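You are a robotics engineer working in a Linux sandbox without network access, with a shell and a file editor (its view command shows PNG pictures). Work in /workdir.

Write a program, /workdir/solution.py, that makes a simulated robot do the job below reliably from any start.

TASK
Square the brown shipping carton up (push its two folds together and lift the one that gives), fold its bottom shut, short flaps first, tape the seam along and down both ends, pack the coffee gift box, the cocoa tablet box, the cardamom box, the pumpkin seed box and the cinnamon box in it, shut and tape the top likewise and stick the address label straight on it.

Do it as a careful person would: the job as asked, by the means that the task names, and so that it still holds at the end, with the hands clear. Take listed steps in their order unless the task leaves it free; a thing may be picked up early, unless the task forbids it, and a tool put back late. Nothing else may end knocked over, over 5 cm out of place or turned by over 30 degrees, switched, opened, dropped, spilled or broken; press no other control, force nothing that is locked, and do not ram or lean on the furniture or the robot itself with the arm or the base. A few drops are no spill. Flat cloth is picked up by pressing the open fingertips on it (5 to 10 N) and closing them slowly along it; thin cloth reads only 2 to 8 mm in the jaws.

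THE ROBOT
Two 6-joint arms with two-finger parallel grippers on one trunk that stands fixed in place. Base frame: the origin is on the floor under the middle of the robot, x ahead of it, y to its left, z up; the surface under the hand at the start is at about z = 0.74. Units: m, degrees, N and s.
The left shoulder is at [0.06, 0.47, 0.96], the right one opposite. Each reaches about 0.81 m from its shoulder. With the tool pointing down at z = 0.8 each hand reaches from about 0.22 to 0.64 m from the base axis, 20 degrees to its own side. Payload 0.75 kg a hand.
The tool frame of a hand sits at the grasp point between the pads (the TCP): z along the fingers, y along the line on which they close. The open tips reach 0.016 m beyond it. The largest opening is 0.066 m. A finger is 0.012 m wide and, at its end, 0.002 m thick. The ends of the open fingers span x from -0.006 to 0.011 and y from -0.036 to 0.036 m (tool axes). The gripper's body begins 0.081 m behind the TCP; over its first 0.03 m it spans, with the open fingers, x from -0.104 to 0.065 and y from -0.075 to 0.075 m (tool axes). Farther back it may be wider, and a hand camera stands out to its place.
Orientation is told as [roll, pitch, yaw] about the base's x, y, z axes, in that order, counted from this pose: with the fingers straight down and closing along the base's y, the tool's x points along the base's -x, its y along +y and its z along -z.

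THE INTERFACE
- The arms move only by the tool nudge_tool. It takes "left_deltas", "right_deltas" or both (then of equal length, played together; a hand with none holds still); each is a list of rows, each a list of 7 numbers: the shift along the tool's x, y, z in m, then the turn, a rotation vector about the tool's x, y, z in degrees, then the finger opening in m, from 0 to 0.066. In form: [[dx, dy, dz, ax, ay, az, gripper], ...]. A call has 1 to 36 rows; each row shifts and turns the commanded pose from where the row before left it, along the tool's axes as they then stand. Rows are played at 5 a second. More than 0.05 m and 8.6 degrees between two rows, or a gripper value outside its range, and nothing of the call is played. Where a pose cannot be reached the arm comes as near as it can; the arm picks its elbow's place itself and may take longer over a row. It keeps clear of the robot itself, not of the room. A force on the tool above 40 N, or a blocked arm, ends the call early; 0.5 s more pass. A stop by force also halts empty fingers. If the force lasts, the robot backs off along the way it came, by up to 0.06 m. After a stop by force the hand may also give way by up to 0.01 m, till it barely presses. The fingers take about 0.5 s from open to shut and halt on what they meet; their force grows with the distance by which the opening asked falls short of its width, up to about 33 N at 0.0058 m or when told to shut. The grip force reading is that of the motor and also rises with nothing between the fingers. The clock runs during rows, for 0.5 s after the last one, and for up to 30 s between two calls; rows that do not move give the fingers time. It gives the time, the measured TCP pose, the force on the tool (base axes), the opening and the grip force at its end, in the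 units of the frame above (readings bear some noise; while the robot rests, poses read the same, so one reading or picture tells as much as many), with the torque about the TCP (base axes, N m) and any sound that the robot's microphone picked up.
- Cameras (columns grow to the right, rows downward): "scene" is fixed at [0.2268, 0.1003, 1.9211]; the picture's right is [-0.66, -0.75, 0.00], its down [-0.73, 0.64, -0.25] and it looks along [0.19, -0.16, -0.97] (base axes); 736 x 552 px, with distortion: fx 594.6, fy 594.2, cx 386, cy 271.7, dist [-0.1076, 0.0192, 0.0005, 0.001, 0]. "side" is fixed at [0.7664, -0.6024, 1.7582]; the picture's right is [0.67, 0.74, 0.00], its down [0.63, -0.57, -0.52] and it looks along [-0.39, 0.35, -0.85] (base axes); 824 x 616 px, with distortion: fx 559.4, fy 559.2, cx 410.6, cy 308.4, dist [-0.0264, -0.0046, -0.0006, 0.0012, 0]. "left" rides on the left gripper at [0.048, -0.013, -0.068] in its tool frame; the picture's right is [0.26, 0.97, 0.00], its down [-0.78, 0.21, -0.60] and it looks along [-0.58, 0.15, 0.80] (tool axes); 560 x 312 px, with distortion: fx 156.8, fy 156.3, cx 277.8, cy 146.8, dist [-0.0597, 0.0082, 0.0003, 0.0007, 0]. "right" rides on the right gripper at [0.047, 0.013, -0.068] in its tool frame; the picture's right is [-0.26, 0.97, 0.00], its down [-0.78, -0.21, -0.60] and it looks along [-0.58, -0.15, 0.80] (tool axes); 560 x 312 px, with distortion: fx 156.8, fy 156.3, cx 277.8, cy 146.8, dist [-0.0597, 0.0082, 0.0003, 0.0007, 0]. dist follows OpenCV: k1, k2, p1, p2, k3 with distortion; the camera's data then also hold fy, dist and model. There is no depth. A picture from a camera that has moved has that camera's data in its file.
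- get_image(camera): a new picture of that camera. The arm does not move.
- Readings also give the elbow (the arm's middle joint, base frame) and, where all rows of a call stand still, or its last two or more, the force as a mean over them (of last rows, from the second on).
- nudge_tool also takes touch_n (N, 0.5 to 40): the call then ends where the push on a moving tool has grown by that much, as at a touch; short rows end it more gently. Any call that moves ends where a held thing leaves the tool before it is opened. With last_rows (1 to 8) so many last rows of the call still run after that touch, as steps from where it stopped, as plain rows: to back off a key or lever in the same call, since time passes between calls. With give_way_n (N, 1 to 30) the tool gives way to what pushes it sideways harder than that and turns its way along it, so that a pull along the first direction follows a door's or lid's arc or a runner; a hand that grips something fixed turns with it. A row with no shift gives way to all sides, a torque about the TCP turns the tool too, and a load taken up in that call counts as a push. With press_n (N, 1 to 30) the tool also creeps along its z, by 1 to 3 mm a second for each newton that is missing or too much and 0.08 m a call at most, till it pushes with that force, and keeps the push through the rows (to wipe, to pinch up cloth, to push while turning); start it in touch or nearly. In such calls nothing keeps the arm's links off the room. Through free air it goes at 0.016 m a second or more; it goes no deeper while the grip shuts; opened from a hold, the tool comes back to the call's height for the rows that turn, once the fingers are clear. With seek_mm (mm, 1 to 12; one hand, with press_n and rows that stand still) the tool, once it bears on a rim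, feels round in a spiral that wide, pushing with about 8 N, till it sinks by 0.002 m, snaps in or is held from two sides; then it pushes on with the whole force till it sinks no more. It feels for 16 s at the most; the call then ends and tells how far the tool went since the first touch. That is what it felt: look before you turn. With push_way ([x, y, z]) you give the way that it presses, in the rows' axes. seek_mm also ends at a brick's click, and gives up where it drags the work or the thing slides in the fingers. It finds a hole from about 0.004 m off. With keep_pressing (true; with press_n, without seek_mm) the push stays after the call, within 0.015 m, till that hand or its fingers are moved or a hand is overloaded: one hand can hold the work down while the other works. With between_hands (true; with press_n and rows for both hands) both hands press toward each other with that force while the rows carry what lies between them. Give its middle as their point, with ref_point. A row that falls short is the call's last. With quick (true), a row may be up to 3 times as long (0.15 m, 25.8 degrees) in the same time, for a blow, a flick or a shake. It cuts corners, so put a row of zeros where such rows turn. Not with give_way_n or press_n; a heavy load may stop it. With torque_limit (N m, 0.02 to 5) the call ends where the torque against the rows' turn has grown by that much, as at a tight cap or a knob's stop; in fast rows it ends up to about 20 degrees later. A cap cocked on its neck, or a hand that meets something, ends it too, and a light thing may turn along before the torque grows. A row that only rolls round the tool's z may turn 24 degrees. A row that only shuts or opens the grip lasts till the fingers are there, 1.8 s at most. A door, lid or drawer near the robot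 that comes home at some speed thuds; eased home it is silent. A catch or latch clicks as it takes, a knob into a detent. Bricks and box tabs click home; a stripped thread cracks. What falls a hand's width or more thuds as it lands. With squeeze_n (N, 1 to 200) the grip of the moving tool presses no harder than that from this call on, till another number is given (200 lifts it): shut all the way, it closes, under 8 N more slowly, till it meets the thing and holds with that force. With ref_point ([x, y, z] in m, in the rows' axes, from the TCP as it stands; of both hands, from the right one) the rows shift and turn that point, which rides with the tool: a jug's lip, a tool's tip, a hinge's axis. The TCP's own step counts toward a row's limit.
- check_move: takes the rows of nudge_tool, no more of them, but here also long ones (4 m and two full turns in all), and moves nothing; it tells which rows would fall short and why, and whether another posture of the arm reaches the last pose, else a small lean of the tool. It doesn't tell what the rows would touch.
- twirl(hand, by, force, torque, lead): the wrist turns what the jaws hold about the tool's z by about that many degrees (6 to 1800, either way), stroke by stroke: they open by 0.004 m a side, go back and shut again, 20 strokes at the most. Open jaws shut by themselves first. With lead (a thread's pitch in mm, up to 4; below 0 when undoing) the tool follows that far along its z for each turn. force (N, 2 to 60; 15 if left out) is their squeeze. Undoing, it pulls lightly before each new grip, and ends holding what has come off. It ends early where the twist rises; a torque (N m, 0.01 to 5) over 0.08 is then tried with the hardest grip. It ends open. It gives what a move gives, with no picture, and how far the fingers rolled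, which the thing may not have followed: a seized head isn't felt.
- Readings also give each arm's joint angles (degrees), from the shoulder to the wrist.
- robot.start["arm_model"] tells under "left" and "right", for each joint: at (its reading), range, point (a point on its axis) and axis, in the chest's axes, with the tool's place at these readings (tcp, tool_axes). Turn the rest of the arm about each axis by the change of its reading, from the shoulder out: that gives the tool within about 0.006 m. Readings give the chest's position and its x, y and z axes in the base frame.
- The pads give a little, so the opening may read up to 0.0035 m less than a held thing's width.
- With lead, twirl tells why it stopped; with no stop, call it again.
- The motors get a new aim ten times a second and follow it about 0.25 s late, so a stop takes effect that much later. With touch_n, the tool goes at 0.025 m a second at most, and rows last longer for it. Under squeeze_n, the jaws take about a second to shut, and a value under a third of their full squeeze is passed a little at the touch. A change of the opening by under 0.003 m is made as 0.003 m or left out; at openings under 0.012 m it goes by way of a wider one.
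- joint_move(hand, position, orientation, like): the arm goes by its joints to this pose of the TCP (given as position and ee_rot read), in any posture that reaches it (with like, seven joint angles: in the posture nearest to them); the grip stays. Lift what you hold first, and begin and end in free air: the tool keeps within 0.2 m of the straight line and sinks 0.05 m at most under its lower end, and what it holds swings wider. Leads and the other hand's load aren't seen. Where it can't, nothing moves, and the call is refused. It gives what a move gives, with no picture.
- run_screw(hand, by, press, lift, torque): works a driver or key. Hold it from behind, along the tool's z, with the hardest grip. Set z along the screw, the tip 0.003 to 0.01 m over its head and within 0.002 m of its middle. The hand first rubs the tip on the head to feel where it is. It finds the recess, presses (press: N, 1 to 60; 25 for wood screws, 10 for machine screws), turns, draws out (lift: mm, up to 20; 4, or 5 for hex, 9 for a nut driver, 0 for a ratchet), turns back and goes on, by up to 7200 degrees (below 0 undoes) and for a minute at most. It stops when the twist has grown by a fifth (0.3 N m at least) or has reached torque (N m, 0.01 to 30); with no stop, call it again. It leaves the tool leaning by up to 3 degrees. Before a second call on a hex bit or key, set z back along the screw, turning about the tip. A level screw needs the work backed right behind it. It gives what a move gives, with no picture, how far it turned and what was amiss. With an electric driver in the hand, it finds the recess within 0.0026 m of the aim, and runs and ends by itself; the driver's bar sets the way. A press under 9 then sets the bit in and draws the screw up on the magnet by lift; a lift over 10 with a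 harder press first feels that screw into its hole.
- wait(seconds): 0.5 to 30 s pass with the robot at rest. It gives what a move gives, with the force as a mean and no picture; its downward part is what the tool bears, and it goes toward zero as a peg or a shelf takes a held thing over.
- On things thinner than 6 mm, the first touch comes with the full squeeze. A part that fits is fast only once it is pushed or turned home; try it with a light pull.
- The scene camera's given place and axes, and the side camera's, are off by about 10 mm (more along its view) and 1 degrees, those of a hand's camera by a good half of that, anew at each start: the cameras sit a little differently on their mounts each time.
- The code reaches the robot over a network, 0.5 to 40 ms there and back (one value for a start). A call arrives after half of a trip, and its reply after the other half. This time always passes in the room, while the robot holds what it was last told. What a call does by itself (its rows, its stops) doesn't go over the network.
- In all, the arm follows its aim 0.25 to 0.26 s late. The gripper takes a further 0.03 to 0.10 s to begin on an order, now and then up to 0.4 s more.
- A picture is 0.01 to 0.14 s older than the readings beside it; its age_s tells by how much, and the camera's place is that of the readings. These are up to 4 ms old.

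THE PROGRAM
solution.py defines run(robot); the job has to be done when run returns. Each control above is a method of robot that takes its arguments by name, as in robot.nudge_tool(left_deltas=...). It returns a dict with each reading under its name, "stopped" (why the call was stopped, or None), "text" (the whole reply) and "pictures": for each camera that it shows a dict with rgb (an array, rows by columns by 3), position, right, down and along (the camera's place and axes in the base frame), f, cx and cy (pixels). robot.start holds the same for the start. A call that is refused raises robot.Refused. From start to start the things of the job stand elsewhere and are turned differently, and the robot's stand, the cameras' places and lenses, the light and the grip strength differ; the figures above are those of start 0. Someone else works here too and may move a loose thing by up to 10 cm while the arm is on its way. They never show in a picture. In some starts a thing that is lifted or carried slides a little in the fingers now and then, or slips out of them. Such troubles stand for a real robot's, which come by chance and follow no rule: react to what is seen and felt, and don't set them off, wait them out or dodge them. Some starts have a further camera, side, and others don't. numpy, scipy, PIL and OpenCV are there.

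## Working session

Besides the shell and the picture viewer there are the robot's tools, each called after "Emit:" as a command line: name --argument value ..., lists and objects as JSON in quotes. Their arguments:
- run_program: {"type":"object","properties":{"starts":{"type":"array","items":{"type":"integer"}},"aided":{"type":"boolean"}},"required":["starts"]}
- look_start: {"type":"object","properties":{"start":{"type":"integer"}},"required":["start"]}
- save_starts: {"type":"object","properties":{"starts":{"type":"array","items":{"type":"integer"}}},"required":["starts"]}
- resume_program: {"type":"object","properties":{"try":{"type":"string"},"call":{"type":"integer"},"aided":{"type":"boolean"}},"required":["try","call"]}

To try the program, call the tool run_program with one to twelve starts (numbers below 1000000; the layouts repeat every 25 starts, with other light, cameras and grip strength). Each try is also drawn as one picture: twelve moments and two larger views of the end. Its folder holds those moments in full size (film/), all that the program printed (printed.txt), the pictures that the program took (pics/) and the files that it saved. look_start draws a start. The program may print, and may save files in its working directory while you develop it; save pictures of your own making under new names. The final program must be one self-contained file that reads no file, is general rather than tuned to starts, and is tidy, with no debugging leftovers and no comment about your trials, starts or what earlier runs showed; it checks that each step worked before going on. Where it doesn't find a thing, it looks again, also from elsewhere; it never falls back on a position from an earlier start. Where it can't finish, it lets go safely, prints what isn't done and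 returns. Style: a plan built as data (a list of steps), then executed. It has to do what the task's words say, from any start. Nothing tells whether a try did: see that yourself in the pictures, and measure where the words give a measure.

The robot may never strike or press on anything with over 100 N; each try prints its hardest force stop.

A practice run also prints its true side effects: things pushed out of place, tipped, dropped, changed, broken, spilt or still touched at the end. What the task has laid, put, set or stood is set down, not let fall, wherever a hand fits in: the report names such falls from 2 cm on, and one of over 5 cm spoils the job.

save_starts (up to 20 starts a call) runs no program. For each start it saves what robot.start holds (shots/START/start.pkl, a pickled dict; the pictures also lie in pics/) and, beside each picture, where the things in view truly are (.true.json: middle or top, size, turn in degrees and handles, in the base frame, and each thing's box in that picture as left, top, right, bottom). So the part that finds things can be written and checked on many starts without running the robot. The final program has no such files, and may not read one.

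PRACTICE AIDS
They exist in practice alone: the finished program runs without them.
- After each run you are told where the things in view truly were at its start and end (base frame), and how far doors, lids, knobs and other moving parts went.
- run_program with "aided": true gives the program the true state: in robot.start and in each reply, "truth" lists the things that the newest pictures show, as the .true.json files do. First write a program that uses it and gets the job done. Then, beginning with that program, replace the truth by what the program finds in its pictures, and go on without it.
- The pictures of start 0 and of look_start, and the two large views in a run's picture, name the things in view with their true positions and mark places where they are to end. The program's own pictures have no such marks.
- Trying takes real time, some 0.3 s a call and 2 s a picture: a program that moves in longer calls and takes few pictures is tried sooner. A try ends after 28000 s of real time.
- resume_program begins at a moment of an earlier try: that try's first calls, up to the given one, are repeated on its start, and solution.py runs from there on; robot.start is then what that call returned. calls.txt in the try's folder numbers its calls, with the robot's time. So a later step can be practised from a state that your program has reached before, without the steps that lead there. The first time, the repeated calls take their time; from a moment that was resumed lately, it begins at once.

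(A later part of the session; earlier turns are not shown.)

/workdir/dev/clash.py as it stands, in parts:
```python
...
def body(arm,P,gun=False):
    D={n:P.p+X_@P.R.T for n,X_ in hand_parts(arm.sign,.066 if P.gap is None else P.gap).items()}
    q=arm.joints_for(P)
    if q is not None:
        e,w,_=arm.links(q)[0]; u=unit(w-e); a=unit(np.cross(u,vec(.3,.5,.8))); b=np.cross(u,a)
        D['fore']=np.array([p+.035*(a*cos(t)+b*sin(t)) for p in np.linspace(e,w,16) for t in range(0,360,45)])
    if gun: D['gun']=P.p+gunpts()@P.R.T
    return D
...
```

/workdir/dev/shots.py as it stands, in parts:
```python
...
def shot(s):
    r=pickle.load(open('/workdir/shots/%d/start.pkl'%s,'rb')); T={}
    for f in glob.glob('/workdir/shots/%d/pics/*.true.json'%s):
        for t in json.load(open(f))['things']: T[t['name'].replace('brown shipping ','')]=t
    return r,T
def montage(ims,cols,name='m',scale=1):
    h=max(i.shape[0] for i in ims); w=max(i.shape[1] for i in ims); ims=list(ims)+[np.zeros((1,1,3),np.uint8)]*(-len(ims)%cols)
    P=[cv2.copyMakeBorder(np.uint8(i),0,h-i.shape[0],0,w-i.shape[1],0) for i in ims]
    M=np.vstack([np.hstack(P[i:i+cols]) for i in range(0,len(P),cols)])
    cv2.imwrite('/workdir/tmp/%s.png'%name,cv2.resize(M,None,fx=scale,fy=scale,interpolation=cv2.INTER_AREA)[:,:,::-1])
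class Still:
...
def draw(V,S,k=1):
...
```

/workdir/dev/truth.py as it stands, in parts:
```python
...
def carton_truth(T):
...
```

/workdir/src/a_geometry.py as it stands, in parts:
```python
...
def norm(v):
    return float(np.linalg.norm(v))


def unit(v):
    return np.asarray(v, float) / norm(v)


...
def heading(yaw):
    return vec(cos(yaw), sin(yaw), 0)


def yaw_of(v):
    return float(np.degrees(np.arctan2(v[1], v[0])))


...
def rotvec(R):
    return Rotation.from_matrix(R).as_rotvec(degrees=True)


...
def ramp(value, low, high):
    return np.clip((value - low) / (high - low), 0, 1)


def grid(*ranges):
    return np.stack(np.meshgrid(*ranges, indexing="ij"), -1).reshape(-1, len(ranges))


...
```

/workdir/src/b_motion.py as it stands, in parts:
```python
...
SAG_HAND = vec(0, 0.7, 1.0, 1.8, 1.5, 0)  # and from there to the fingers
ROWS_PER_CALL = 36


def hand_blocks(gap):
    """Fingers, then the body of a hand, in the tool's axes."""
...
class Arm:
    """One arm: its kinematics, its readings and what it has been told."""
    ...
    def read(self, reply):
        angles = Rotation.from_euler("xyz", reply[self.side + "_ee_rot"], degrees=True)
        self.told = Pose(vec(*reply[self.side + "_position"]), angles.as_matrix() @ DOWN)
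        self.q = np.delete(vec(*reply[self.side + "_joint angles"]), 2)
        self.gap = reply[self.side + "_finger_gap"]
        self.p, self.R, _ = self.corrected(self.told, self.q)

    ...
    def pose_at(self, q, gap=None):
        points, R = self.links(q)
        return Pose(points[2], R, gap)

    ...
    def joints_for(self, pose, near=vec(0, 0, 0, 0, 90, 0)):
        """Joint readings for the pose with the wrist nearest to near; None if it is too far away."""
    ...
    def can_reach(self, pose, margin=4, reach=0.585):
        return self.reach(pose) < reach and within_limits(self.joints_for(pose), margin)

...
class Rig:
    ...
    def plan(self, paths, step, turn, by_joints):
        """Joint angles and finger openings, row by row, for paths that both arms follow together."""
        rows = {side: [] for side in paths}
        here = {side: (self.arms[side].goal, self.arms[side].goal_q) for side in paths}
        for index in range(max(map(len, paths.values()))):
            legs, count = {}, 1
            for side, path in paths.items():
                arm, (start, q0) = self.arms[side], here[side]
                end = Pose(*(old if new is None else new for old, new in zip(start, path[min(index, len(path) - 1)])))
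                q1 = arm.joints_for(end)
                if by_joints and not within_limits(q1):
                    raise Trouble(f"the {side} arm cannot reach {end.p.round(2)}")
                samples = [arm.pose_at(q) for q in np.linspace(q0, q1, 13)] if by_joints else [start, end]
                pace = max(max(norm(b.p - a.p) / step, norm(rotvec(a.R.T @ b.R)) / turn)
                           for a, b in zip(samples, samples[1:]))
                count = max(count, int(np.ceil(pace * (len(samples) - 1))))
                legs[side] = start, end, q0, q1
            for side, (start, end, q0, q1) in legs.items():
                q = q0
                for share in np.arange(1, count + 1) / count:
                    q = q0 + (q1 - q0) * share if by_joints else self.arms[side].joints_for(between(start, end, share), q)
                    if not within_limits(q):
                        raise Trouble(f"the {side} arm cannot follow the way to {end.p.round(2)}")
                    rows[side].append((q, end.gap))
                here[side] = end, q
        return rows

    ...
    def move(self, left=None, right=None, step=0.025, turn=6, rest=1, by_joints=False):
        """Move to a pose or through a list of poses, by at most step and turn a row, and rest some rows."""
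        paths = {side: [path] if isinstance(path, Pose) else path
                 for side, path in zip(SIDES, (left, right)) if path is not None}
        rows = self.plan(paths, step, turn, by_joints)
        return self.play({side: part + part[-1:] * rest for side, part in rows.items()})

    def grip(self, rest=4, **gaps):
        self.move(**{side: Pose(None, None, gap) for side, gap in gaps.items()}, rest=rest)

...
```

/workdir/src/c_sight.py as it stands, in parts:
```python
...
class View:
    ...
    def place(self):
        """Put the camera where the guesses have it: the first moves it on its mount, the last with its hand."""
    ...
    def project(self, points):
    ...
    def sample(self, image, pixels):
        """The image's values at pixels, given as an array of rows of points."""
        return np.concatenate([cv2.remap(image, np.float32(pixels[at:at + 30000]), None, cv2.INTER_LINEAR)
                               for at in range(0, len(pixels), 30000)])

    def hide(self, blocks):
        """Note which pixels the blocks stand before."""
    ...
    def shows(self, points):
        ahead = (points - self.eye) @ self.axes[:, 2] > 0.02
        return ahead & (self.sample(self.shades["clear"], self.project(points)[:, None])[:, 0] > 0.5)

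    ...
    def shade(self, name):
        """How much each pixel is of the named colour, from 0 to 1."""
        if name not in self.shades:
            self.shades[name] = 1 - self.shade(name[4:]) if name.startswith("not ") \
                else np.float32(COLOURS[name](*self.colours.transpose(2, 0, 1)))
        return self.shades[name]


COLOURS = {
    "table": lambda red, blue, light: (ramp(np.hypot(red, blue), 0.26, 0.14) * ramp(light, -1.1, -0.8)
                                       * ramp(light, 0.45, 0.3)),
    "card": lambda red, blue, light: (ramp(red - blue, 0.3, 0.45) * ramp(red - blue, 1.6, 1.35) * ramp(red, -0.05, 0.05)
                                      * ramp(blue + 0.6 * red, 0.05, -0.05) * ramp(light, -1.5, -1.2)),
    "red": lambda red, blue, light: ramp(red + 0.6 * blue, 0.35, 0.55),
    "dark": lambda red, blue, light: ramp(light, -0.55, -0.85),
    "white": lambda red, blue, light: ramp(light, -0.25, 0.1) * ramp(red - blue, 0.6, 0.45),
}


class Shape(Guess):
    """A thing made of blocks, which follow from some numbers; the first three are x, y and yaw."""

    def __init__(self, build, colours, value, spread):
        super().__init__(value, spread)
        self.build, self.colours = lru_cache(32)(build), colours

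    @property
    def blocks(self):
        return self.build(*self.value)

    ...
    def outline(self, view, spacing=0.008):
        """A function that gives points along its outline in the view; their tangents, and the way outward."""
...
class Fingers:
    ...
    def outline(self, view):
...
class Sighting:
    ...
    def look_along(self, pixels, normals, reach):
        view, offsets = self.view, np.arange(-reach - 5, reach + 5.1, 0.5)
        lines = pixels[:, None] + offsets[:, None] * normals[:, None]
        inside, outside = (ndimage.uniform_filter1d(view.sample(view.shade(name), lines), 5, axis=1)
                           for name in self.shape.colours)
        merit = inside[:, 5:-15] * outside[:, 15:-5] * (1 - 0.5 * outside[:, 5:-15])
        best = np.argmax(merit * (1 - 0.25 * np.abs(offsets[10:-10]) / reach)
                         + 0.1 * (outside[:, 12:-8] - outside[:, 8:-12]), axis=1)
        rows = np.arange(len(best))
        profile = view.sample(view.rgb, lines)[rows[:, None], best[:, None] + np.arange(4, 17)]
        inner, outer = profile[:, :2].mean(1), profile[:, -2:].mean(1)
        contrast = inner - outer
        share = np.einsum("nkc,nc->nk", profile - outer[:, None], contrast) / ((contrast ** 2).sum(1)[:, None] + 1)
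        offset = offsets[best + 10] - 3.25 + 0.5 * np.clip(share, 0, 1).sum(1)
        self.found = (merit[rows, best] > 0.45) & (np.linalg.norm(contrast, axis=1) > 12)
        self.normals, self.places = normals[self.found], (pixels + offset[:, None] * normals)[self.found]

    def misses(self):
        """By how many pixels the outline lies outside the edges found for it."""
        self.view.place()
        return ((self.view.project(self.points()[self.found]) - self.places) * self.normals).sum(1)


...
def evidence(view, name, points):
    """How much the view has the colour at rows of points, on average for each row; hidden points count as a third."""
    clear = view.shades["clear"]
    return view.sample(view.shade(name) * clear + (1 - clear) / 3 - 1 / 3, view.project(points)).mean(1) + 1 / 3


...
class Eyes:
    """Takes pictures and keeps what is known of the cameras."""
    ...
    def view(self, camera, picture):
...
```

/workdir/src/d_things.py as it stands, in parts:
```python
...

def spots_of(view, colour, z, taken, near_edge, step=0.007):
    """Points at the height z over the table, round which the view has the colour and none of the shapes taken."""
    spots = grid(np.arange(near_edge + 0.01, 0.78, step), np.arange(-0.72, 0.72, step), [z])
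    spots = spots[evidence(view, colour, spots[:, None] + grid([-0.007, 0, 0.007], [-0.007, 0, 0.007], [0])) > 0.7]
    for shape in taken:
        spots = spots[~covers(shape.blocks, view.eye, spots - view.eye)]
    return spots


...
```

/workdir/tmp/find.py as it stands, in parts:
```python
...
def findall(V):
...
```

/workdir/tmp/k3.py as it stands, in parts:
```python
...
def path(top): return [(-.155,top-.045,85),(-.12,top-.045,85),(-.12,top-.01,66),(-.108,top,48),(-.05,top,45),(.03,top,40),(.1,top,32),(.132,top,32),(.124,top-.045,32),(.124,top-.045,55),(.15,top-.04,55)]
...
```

View /workdir/tmp/m.png

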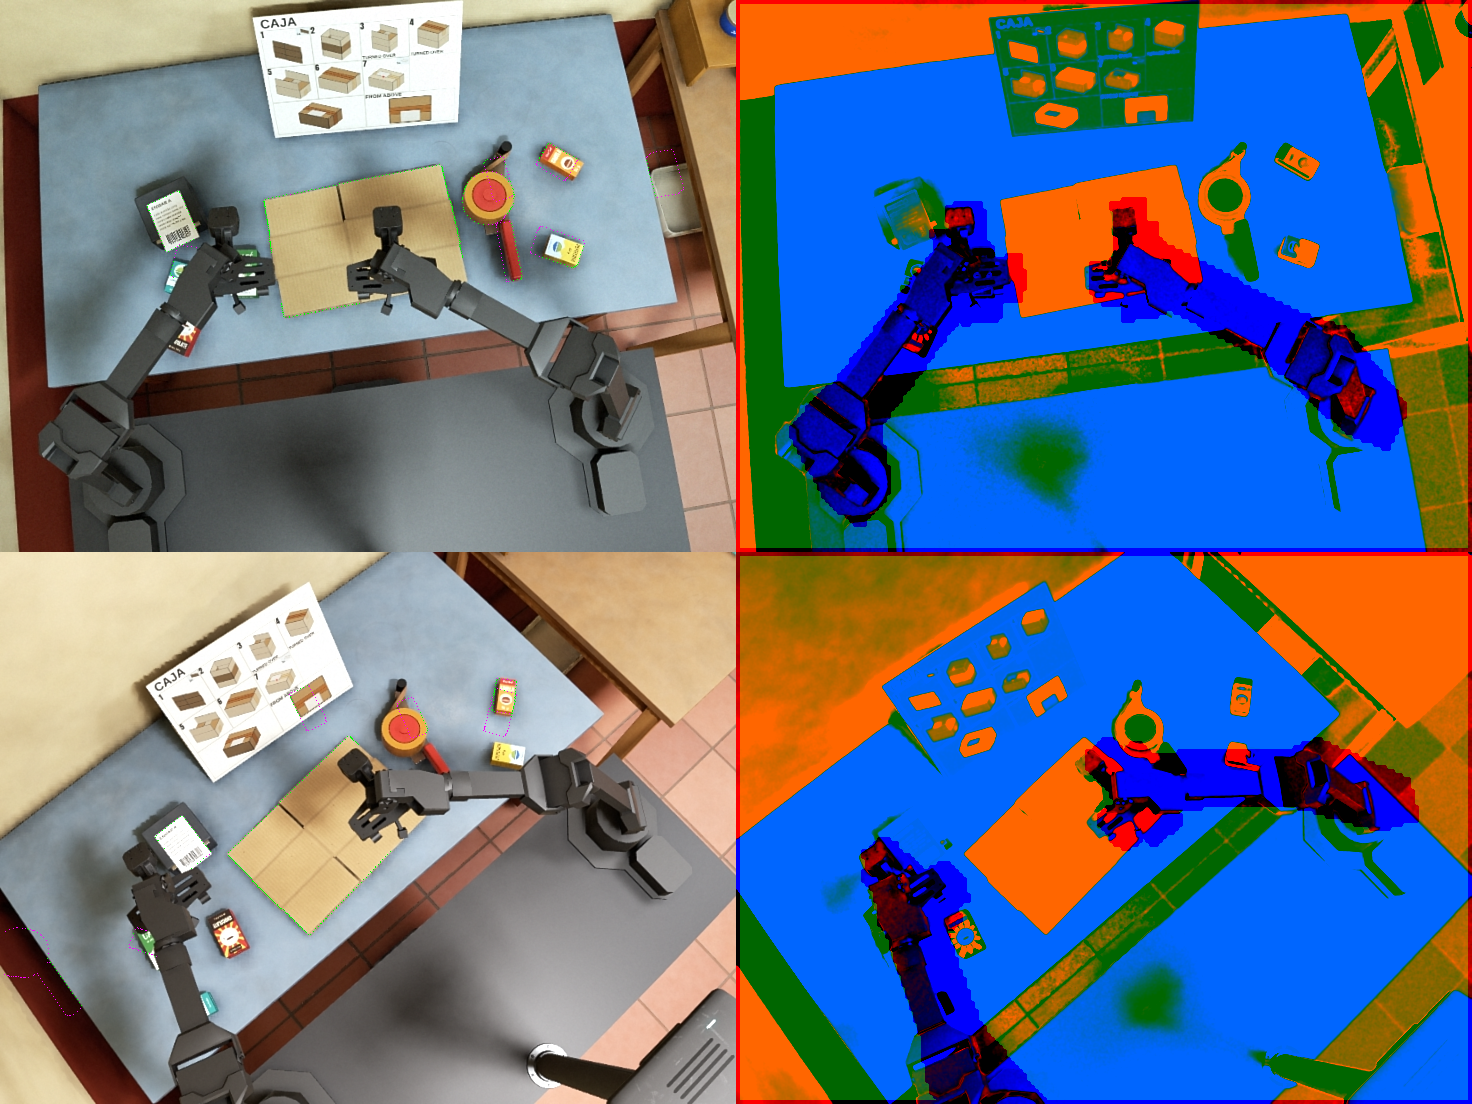

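```bash
cd /workdir && cat > tmp/col.py <<'E'
exec(open('/workdir/dev/shots.py').read())
from functools import partial
def trueshapes(T):
    C=carton_truth(T); S={'carton':Shape(lying_carton,('card','table'),(*C['t'][:2],yaw_of(C['R'][:,0]),2),LOOSE+(0,))}
    for n,b in BOXES.items():
        if n in T: S[n]=Shape(partial(lying_box,b.size),('not table','table'),(*T[n]['centre'][:2],T[n]['yaw']+90),LOOSE)
    return S
if __name__=='__main__':
 R={}
 for s in range(40):
  r,T=shot(s); g=Rig(Still(r)); E=Eyes(g); S=trueshapes(T)
  for c in('scene','left'):
    V=E.view(c,r['pictures'][c])
    if c!='scene': V.guesses[-1].spread=vec(.01,.01,.01,3,3,3)
    fit([(V,x) for x in S.values()],[V.guesses[-1]],(20,10,5)); V.hide(np.vstack([a.blocks(a.q,a.gap)[:6 if a.side==c else None] for a in g.arms.values()]))
    get=lambda P:V.sample(V.colours,V.project(P[V.shows(P)])[:,None])[:,0] if V.shows(P).any() else np.full((1,3),np.nan)
    ring=np.vstack([(lambda o:o[0]()+o[2]*.008)(x.outline(V)) for x in S.values()]); t=get(ring); w=t[:,0]-t[:,1]; k=(np.abs(w)<.45)&(t[:,2]>-1); t=t[k]; w=w[k]
    l=T.get('address label'); u=grid(np.linspace(-.03,.03,8),np.linspace(-.03,.03,8),[0]); lw=get(vec(*l['centre'])+u) if l else np.full((1,3),np.nan)
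    cb=S['carton'].blocks[3]; cc=get(cb[0]+grid(np.linspace(-1,1,9),np.linspace(-.8,.8,9))@cb[1:3])
    R.setdefault(c,[]).append(np.r_[np.percentile(w,[5,50,90]),np.percentile(np.abs(t[:,0]+t[:,1]),90),np.percentile(t[:,2],[5,95]),np.median(lw[:,0]-lw[:,1]),np.percentile(lw[:,2],70),np.median(cc[:,0]-cc[:,1]),np.median(cc[:,0]),E.tables[c][2]])
 print('table warmth 5,50,90 | cross90 | light 5,95 | white warmth, light | card warmth, red | table level')
 for c,a in R.items(): print(c); print(np.nanpercentile(a,[0,10,50,90,100],axis=0).round(2))
 print(np.array(R['scene'])[[4,9,13,19]].round(2))
E
python tmp/col.py 2>/dev/null
```

```text
table warmth 5,50,90 | cross90 | light 5,95 | white warmth, light | card warmth, red | table level
scene
[[-0.11 -0.05 -0.01  0.02 -0.95 -0.07  0.14  0.18  0.54  0.19  4.75]
 [-0.08 -0.04  0.01  0.02 -0.81 -0.03  0.17  0.26  0.6   0.23  4.78]
 [-0.06 -0.02  0.04  0.03 -0.68  0.06  0.24  0.37  0.78  0.31  4.97]
 [-0.04  0.01  0.07  0.04 -0.52  0.24  0.32  0.56  0.89  0.38  5.18]
 [-0.02  0.02  0.1   0.08 -0.25  0.29  0.46  0.68  0.93  0.4   5.26]]
left
[[-0.25 -0.04 -0.    0.02 -0.79  0.    0.15  0.08  0.56  0.21  4.65]
 [-0.08 -0.03  0.01  0.02 -0.67  0.03  0.16  0.27  0.57  0.21  4.84]
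 [-0.05 -0.01  0.03  0.03 -0.51  0.08  0.25  0.42  0.7   0.27  4.94]
 [-0.04  0.01  0.08  0.04 -0.32  0.16  0.33  0.54  0.78  0.32  5.12]
 [-0.03  0.02  0.34  0.14 -0.23  0.44  0.47  0.57  0.89  0.38  5.17]]
[[-0.08 -0.04  0.01  0.02 -0.57 -0.07  0.3   0.18  0.63  0.23  5.11]
 [-0.06 -0.02 -0.    0.02 -0.67  0.    0.33  0.21  0.8   0.32  5.13]
 [-0.05 -0.    0.06  0.04 -0.51  0.25  0.46  0.27  0.72  0.29  4.94]
 [-0.05 -0.02  0.    0.02 -0.56  0.01  0.15  0.31  0.67  0.25  5.26]]
```

```bash
cd /workdir && python - <<'E'
s=open('/workdir/src/c_sight.py').read()
i=s.index('COLOURS = {'); j=s.index('class Shape')
s=s[:i]+'''COLOURS = {
    "table": lambda red, blue, light: (ramp(np.abs(red - blue + 0.04), 0.2, 0.13) * ramp(np.abs(red + blue), 0.17, 0.09)
                                       * ramp(light, -1.4, -1.1)),
    "card": lambda red, blue, light: (ramp(red - blue, 0.3, 0.45) * ramp(red - blue, 1.6, 1.35) * ramp(red, -0.05, 0.05)
                                      * ramp(blue + 0.6 * red, 0.05, -0.05) * ramp(light, -1.5, -1.2)),
    "red": lambda red, blue, light: ramp(red + 0.6 * blue, 0.35, 0.55),
    "dark": lambda red, blue, light: ramp(light, -0.55, -0.85),
    "white": lambda red, blue, light: ramp(light, -0.25, 0.05) * ramp(red - blue, 0.06, 0.12) * ramp(red - blue, 0.62, 0.5),
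}


'''+s[j:]
i=s.index('        rows = np.arange(len(best))'); j=s.index('    def misses(')
s=s[:i]+'''        places = pixels + offsets[best + 10, None] * normals
        for _ in range(2):
            profile = view.sample(view.rgb, places[:, None] + np.arange(-3, 3.1, 0.5)[:, None] * normals[:, None])
            profile -= profile[:, -2:].mean(1, keepdims=True)
            contrast = profile[:, :2].mean(1)
            share = np.einsum("nkc,nc->nk", profile, contrast) / ((contrast ** 2).sum(1)[:, None] + 1)
            places += (0.5 * np.clip(share, 0, 1).sum(1, keepdims=True) - 3.25) * normals
        self.found = (merit[np.arange(len(best)), best] > 0.45) & (np.linalg.norm(contrast, axis=1) > 12)
        self.normals, self.places = normals[self.found], places[self.found]

'''+s[j:]
s=s.replace("merit = inside[:, 5:-15] * outside[:, 15:-5] * (1 - 0.5 * outside[:, 5:-15])","merit = inside[:, 5:-15] * outside[:, 16:-4] * (1 - 0.5 * outside[:, 5:-15])")
open('/workdir/src/c_sight.py','w').write(s)
s=open('/workdir/src/d_things.py').read()
s=s.replace('''    for shape in taken:''','''    spots = spots[evidence(view, "table", spots[:, None] + [0.1 * heading(yaw) for yaw in range(0, 360, 20)]) > 0.25]
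    for shape in taken:''').replace("step=0.007","step=0.008").replace("-0.72, 0.72","-0.7, 0.7")
open('/workdir/src/d_things.py','w').write(s)
E
cat > tmp/v.py <<'E'
__name__='x'; exec(open('/workdir/tmp/find.py').read())
import cProfile,pstats
ims=[]
for s in(9,19):
    r,T=shot(s); g=Rig(Still(r)); E=Eyes(g); V=E.view('scene',r['pictures']['scene']); pr=cProfile.Profile(); pr.enable(); S,Q,edge=findall(V); pr.disable(); print(np.round(list(Q.values()),2))
    ims.append(draw(V,[v for k,v in S.items() if k!='feeder'])[:400]); ims.append(np.uint8(255*np.dstack([V.shade('card'),V.shade('white'),V.shade('table')]))[:400])
montage(ims,2); pstats.Stats(pr).sort_stats('tottime').print_stats(5)
E
python tmp/v.py | grep -v '^$' | cut -c1-130
```

```text
[0.95 0.58 0.96 0.24 0.59 0.47 0.26 0.3 ]
[0.98 0.15 0.88 0.31 0.13 0.25 0.17 0.82]
         41707 function calls (41705 primitive calls) in 2.010 seconds
   Ordered by: internal time
   List reduced from 208 to 5 due to restriction <5>
   ncalls  tottime  percall  cumtime  percall filename:lineno(function)
      340    1.161    0.003    1.264    0.004 /workdir/src/c_sight.py:45(project)
      164    0.202    0.001    0.202    0.001 {remap}
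       21    0.127    0.006    0.227    0.011 /workdir/src/c_sight.py:238(laid)
     1581    0.095    0.000    0.095    0.000 {method 'reduce' of 'numpy.ufunc' objects}
```

View /workdir/tmp/m.png

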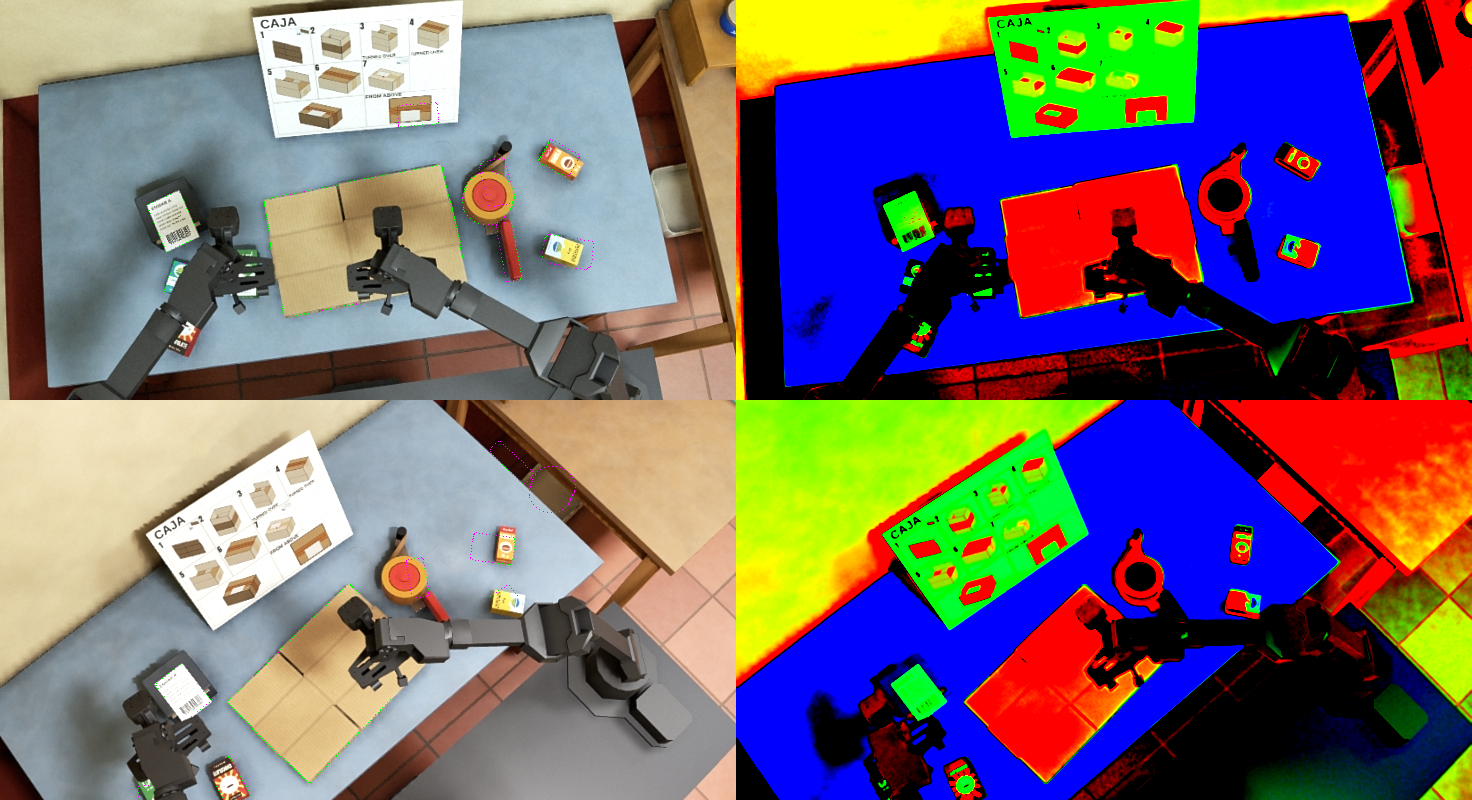

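```bash
cd /workdir && sed -i 's/np.abs(red - blue + 0.04)/np.abs(red - blue + 0.04 + 0.05 * light)/' src/c_sight.py && cat > tmp/design.py <<'E'
__name__='x'; exec(open('/workdir/tmp/col.py').read())
import itertools
r,T=shot(0); rng=np.random.default_rng(0)
g=Rig(Still(r)); a=g.right; E=Eyes(g); V=E.view('right',r['pictures']['right'])
CS=[Shape(lying_carton,0,v,LOOSE+(0,)) for v in((.47,-.03,0,2),(.42,.1,15,2),(.47,.2,-10,2),(.37,.05,0,2))]
GS=[a.offsets,a.seat,a.mount]; sp=np.concatenate([x.spread for x in GS])
def setq(q): V.q=q; P=a.pose_at(q); V.told=P; V.state=None; V.place()
def safe(q):
    B=np.vstack(list(body(a,a.pose_at(q,OPEN)).values())); return B[:,2].min()>.865 and B[:,0].max()<.68 and B[:,1].max()<.15
def info(q,C):
    setq(q); P,t,o=C.outline(V)
    if len(t)<60: return None
    p=V.project(P()); n=(V.project(P()+.002*t)-p)[:,::-1]*(1,-1); n/=np.linalg.norm(n,axis=1)[:,None]; J=[]
    for x in GS+[V.guesses[-1],C]:
        for k in np.flatnonzero(x.spread):
            x.value[k]+=.01*x.spread[k]; V.place(); J.append(((V.project(P())-p)*n).sum(1)*100); x.value[k]-=.01*x.spread[k]
    J=np.array(J); H=J@J.T; s=slice(18,24); k=np.r_[:18,24:27]
    return H[np.ix_(k,k)]-H[k][:,s]@np.linalg.solve(H[s,s]+np.eye(6),H[s][:,k])
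cand=[]
while len(cand)<500:
    q=(rng.uniform(vec(-10,-30,25,-100,-30,-170),vec(95,65,130,100,120,170))/5).round()*5; P=a.pose_at(q,OPEN)
    if not(.88<P.p[2]<1.15 and .2<P.p[0]<.62): continue
    setq(q); d=vec(.44,-.05,.74)-V.eye; look=unit(V.axes[:,2]-.35*V.axes[:,1])
    if unit(d)@look<cos(22) or norm(d)>.5 or unit(d)[2]>-.5 or not safe(q): continue
    I=[info(q,C) for C in CS]
    if all(i is not None for i in I): cand.append((q,I))
tasks=[]
while len(tasks)<60:
    z=unit(-Z+rng.normal(0,.5,3)*(1,1,0)); P=Pose(rng.uniform((.3,-.45,.76),(.58,.05,1.0)),aim(z,x=heading(rng.uniform(0,360))))
    if a.can_reach(P): tasks.append(a.joints_for(P))
JT=[]
for q in tasks:
    P=a.pose_at(q); J=[]
    for x in GS:
        for k in range(6):
            x.value[k]+=.01*x.spread[k]; Q=a.pose_at(q); x.value[k]-=.01*x.spread[k]; J.append(np.r_[Q.p-P.p,np.radians(rotvec(Q.R@P.R.T))*.1]*100)
    d=P.p-vec(.44,.05,.74); J+=[-np.r_[.03*X,0*X],-np.r_[.03*Y,0*X],-np.radians(10)*np.r_[np.cross(Z,d),.1*Z]]; JT.append(np.array(J).T)
JT=np.vstack(JT); M=JT.T@JT/len(tasks)
H0=np.eye(21); H0[12:15,12:15]*=16; H0[15:18,15:18]*=1.5
def cost(S): return np.sqrt(np.mean([np.trace(M@np.linalg.inv(H0+sum(cand[i][1][c] for i in S))) for c in range(4)]))*1000
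S=[]
for n in range(8):
    S.append(min(range(len(cand)),key=lambda i:cost(S+[i])))
    for _ in range(2):
        for j in range(len(S)): S[j]=min(range(len(cand)),key=lambda i:cost(S[:j]+S[j+1:]+[i])+9*(i in S[:j]+S[j+1:]))
    print(n+1,round(cost(S),2))
    if n==5: S6=list(S)
park=vec(0,-70,120,0,90,0); Q=[cand[i][0] for i in S6]
ok={(i,j):all(safe(q) for q in np.linspace(u,v,12)) for i,u in enumerate(Q+[park]) for j,v in enumerate(Q+[park])}
L=lambda p:sum(np.abs((Q+[park])[i]-(Q+[park])[j]).max()+1000*(not ok[i,j]) for i,j in zip((6,)+p,p+(6,)))
p=min(itertools.permutations(range(6)),key=L); print(L(p))
for i in p: print(Q[i].astype(int).tolist(),a.pose_at(Q[i]).p.round(2),a.pose_at(Q[i]).R[:,2].round(2))
E
time python tmp/design.py
```

```text
1 8.24
2 3.59
3 3.0
4 2.79
5 2.67
6 2.61
7 2.56
8 2.53
3715.0
[-5, 15, 120, 65, 80, -30] [ 0.39 -0.32  0.94] [-0.09  0.9  -0.42]
[0, 40, 75, 55, 80, 115] [ 0.55 -0.31  0.91] [-0.08  0.81 -0.59]
[50, 50, 45, 0, 95, 15] [ 0.4  -0.06  0.88] [-0.11 -0.13 -0.98]
[45, 5, 130, 25, -5, -20] [ 0.38 -0.16  0.91] [ 0.56  0.51 -0.65]
[80, 60, 30, -45, 105, -100] [0.29 0.04 0.92] [ 0.63 -0.37 -0.68]
[80, 10, 125, -65, 55, -75] [ 0.27 -0.15  0.9 ] [ 0.76  0.03 -0.65]
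real	0m53.676s
user	0m53.760s
sys	0m0.096s
```

```bash
cd /workdir && python - <<'E'
s=open('src/b_motion.py').read()
s=s.replace('''                end = Pose(*(old if new is None else new for old, new in zip(start, path[min(index, len(path) - 1)])))
                q1 = arm.joints_for(end)
''','''                end = path[min(index, len(path) - 1)]
                if isinstance(end, Posture):
                    end, q1 = arm.pose_at(vec(*end.q), end.gap), vec(*end.q)
                else:
                    end = Pose(*(old if new is None else new for old, new in zip(start, end)))
                    q1 = arm.joints_for(end)
''')
s=s.replace("[path] if isinstance(path, Pose) else path","path if isinstance(path, list) else [path]")
s=s.replace('''    def grip(self''','''    def swing(self, left=None, right=None):
        """Move through free air by the joints."""
        return self.move(left, right, step=0.04, turn=8, rest=2, by_joints=True)

    def grip(self''')
s=s.replace('''ROWS_PER_CALL = 36
''','''ROWS_PER_CALL = 36
Posture = namedtuple("Posture", "q gap", defaults=(OPEN,))
PARKED = Posture((0, -70, 120, 0, 90, 0))  # out of the scene camera's view of the table
''')
open('src/b_motion.py','w').write(s)
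E
cat > tmp/v.py <<'E'
exec(open('/workdir/dev/shots.py').read())
import itertools
a=Arm('right'); Q=[vec(*q) for q in([-5,15,120,65,80,-30],[0,40,75,55,80,115],[50,50,45,0,95,15],[45,5,130,25,10,-20],[80,60,30,-45,105,-100],[80,10,125,-65,55,-75],[0,-70,120,0,90,0])]
def low(u,v):
    B=np.vstack([x for q in np.linspace(u,v,15) for x in body(a,a.pose_at(q,OPEN)).values()]); return B[:,2].min(),B[:,0].max()
D={(i,j):low(u,v) for i,u in enumerate(Q) for j,v in enumerate(Q)}
print(np.array([[D[i,j][0] for j in range(7)] for i in range(7)]).round(3))
L=lambda p:sum(np.abs(Q[i]-Q[j]).max()+1e4*max(0,.865-D[i,j][0]) for i,j in zip((6,)+p,p+(6,)))
p=min(itertools.permutations(range(6)),key=L); print(p,L(p),[np.round(D[i,j],3) for i,j in zip((6,)+p,p+(6,))])
E
python tmp/v.py
```

```text
[[0.899 0.874 0.859 0.828 0.837 0.816 0.899]
 [0.874 0.874 0.857 0.839 0.831 0.818 0.874]
 [0.859 0.857 0.866 0.857 0.862 0.86  0.866]
 [0.828 0.839 0.857 0.86  0.847 0.821 0.86 ]
 [0.837 0.831 0.862 0.847 0.896 0.88  0.896]
 [0.816 0.818 0.86  0.821 0.88  0.88  0.88 ]
 [0.899 0.874 0.866 0.86  0.896 0.88  1.134]]
(1, 0, 2, 3, 4, 5) 1019.4727573606099 [array([0.874, 0.633]), array([0.874, 0.633]), array([0.859, 0.58 ]), array([0.857, 0.523]), array([0.847, 0.395]), array([0.88 , 0.324]), array([0.88 , 0.375])]
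```

```bash
cd /workdir && df -h . | tail -1 && du -sh runs && ls runs/060_start3 | head -8 && ls runs/060_start3/pics | head -8 && head -8 runs/060_start3/calls.txt | cut -c1-150; ls runs/057_start0/pics | head -5; head -3 runs/057_start0/calls.txt | cut -c1-150; grep -n "class Rig" -A3 src/b_motion.py; grep -c Posture src/b_motion.py
```

```text
/dev/vda        252G  2.7G   79G   4% /
794M	runs
calls.txt
data.pkl
film
film.png
im01_park_scene.pkl
im01_park_scene.png
im02_cal_left.pkl
im02_cal_left.png
000_left.json
000_left.png
000_right.json
000_right.png
000_scene.json
000_scene.png
000_side.json
000_side.png
1 2.6 s nudge_tool
2 2.6 s get_image
3 7.2 s nudge_tool
4 7.2 s get_image
5 11.5 s nudge_tool
6 11.6 s get_image
7 14.7 s nudge_tool
8 14.7 s get_image
248_side.json
248_side.png
251_side.json
251_side.png
1 3.0 s nudge_tool
2 3.0 s get_image
3 7.0 s nudge_tool
151:class Rig:
152-    """Moves both arms along paths of poses."""
153-
154-    def __init__(self, robot):
3
```

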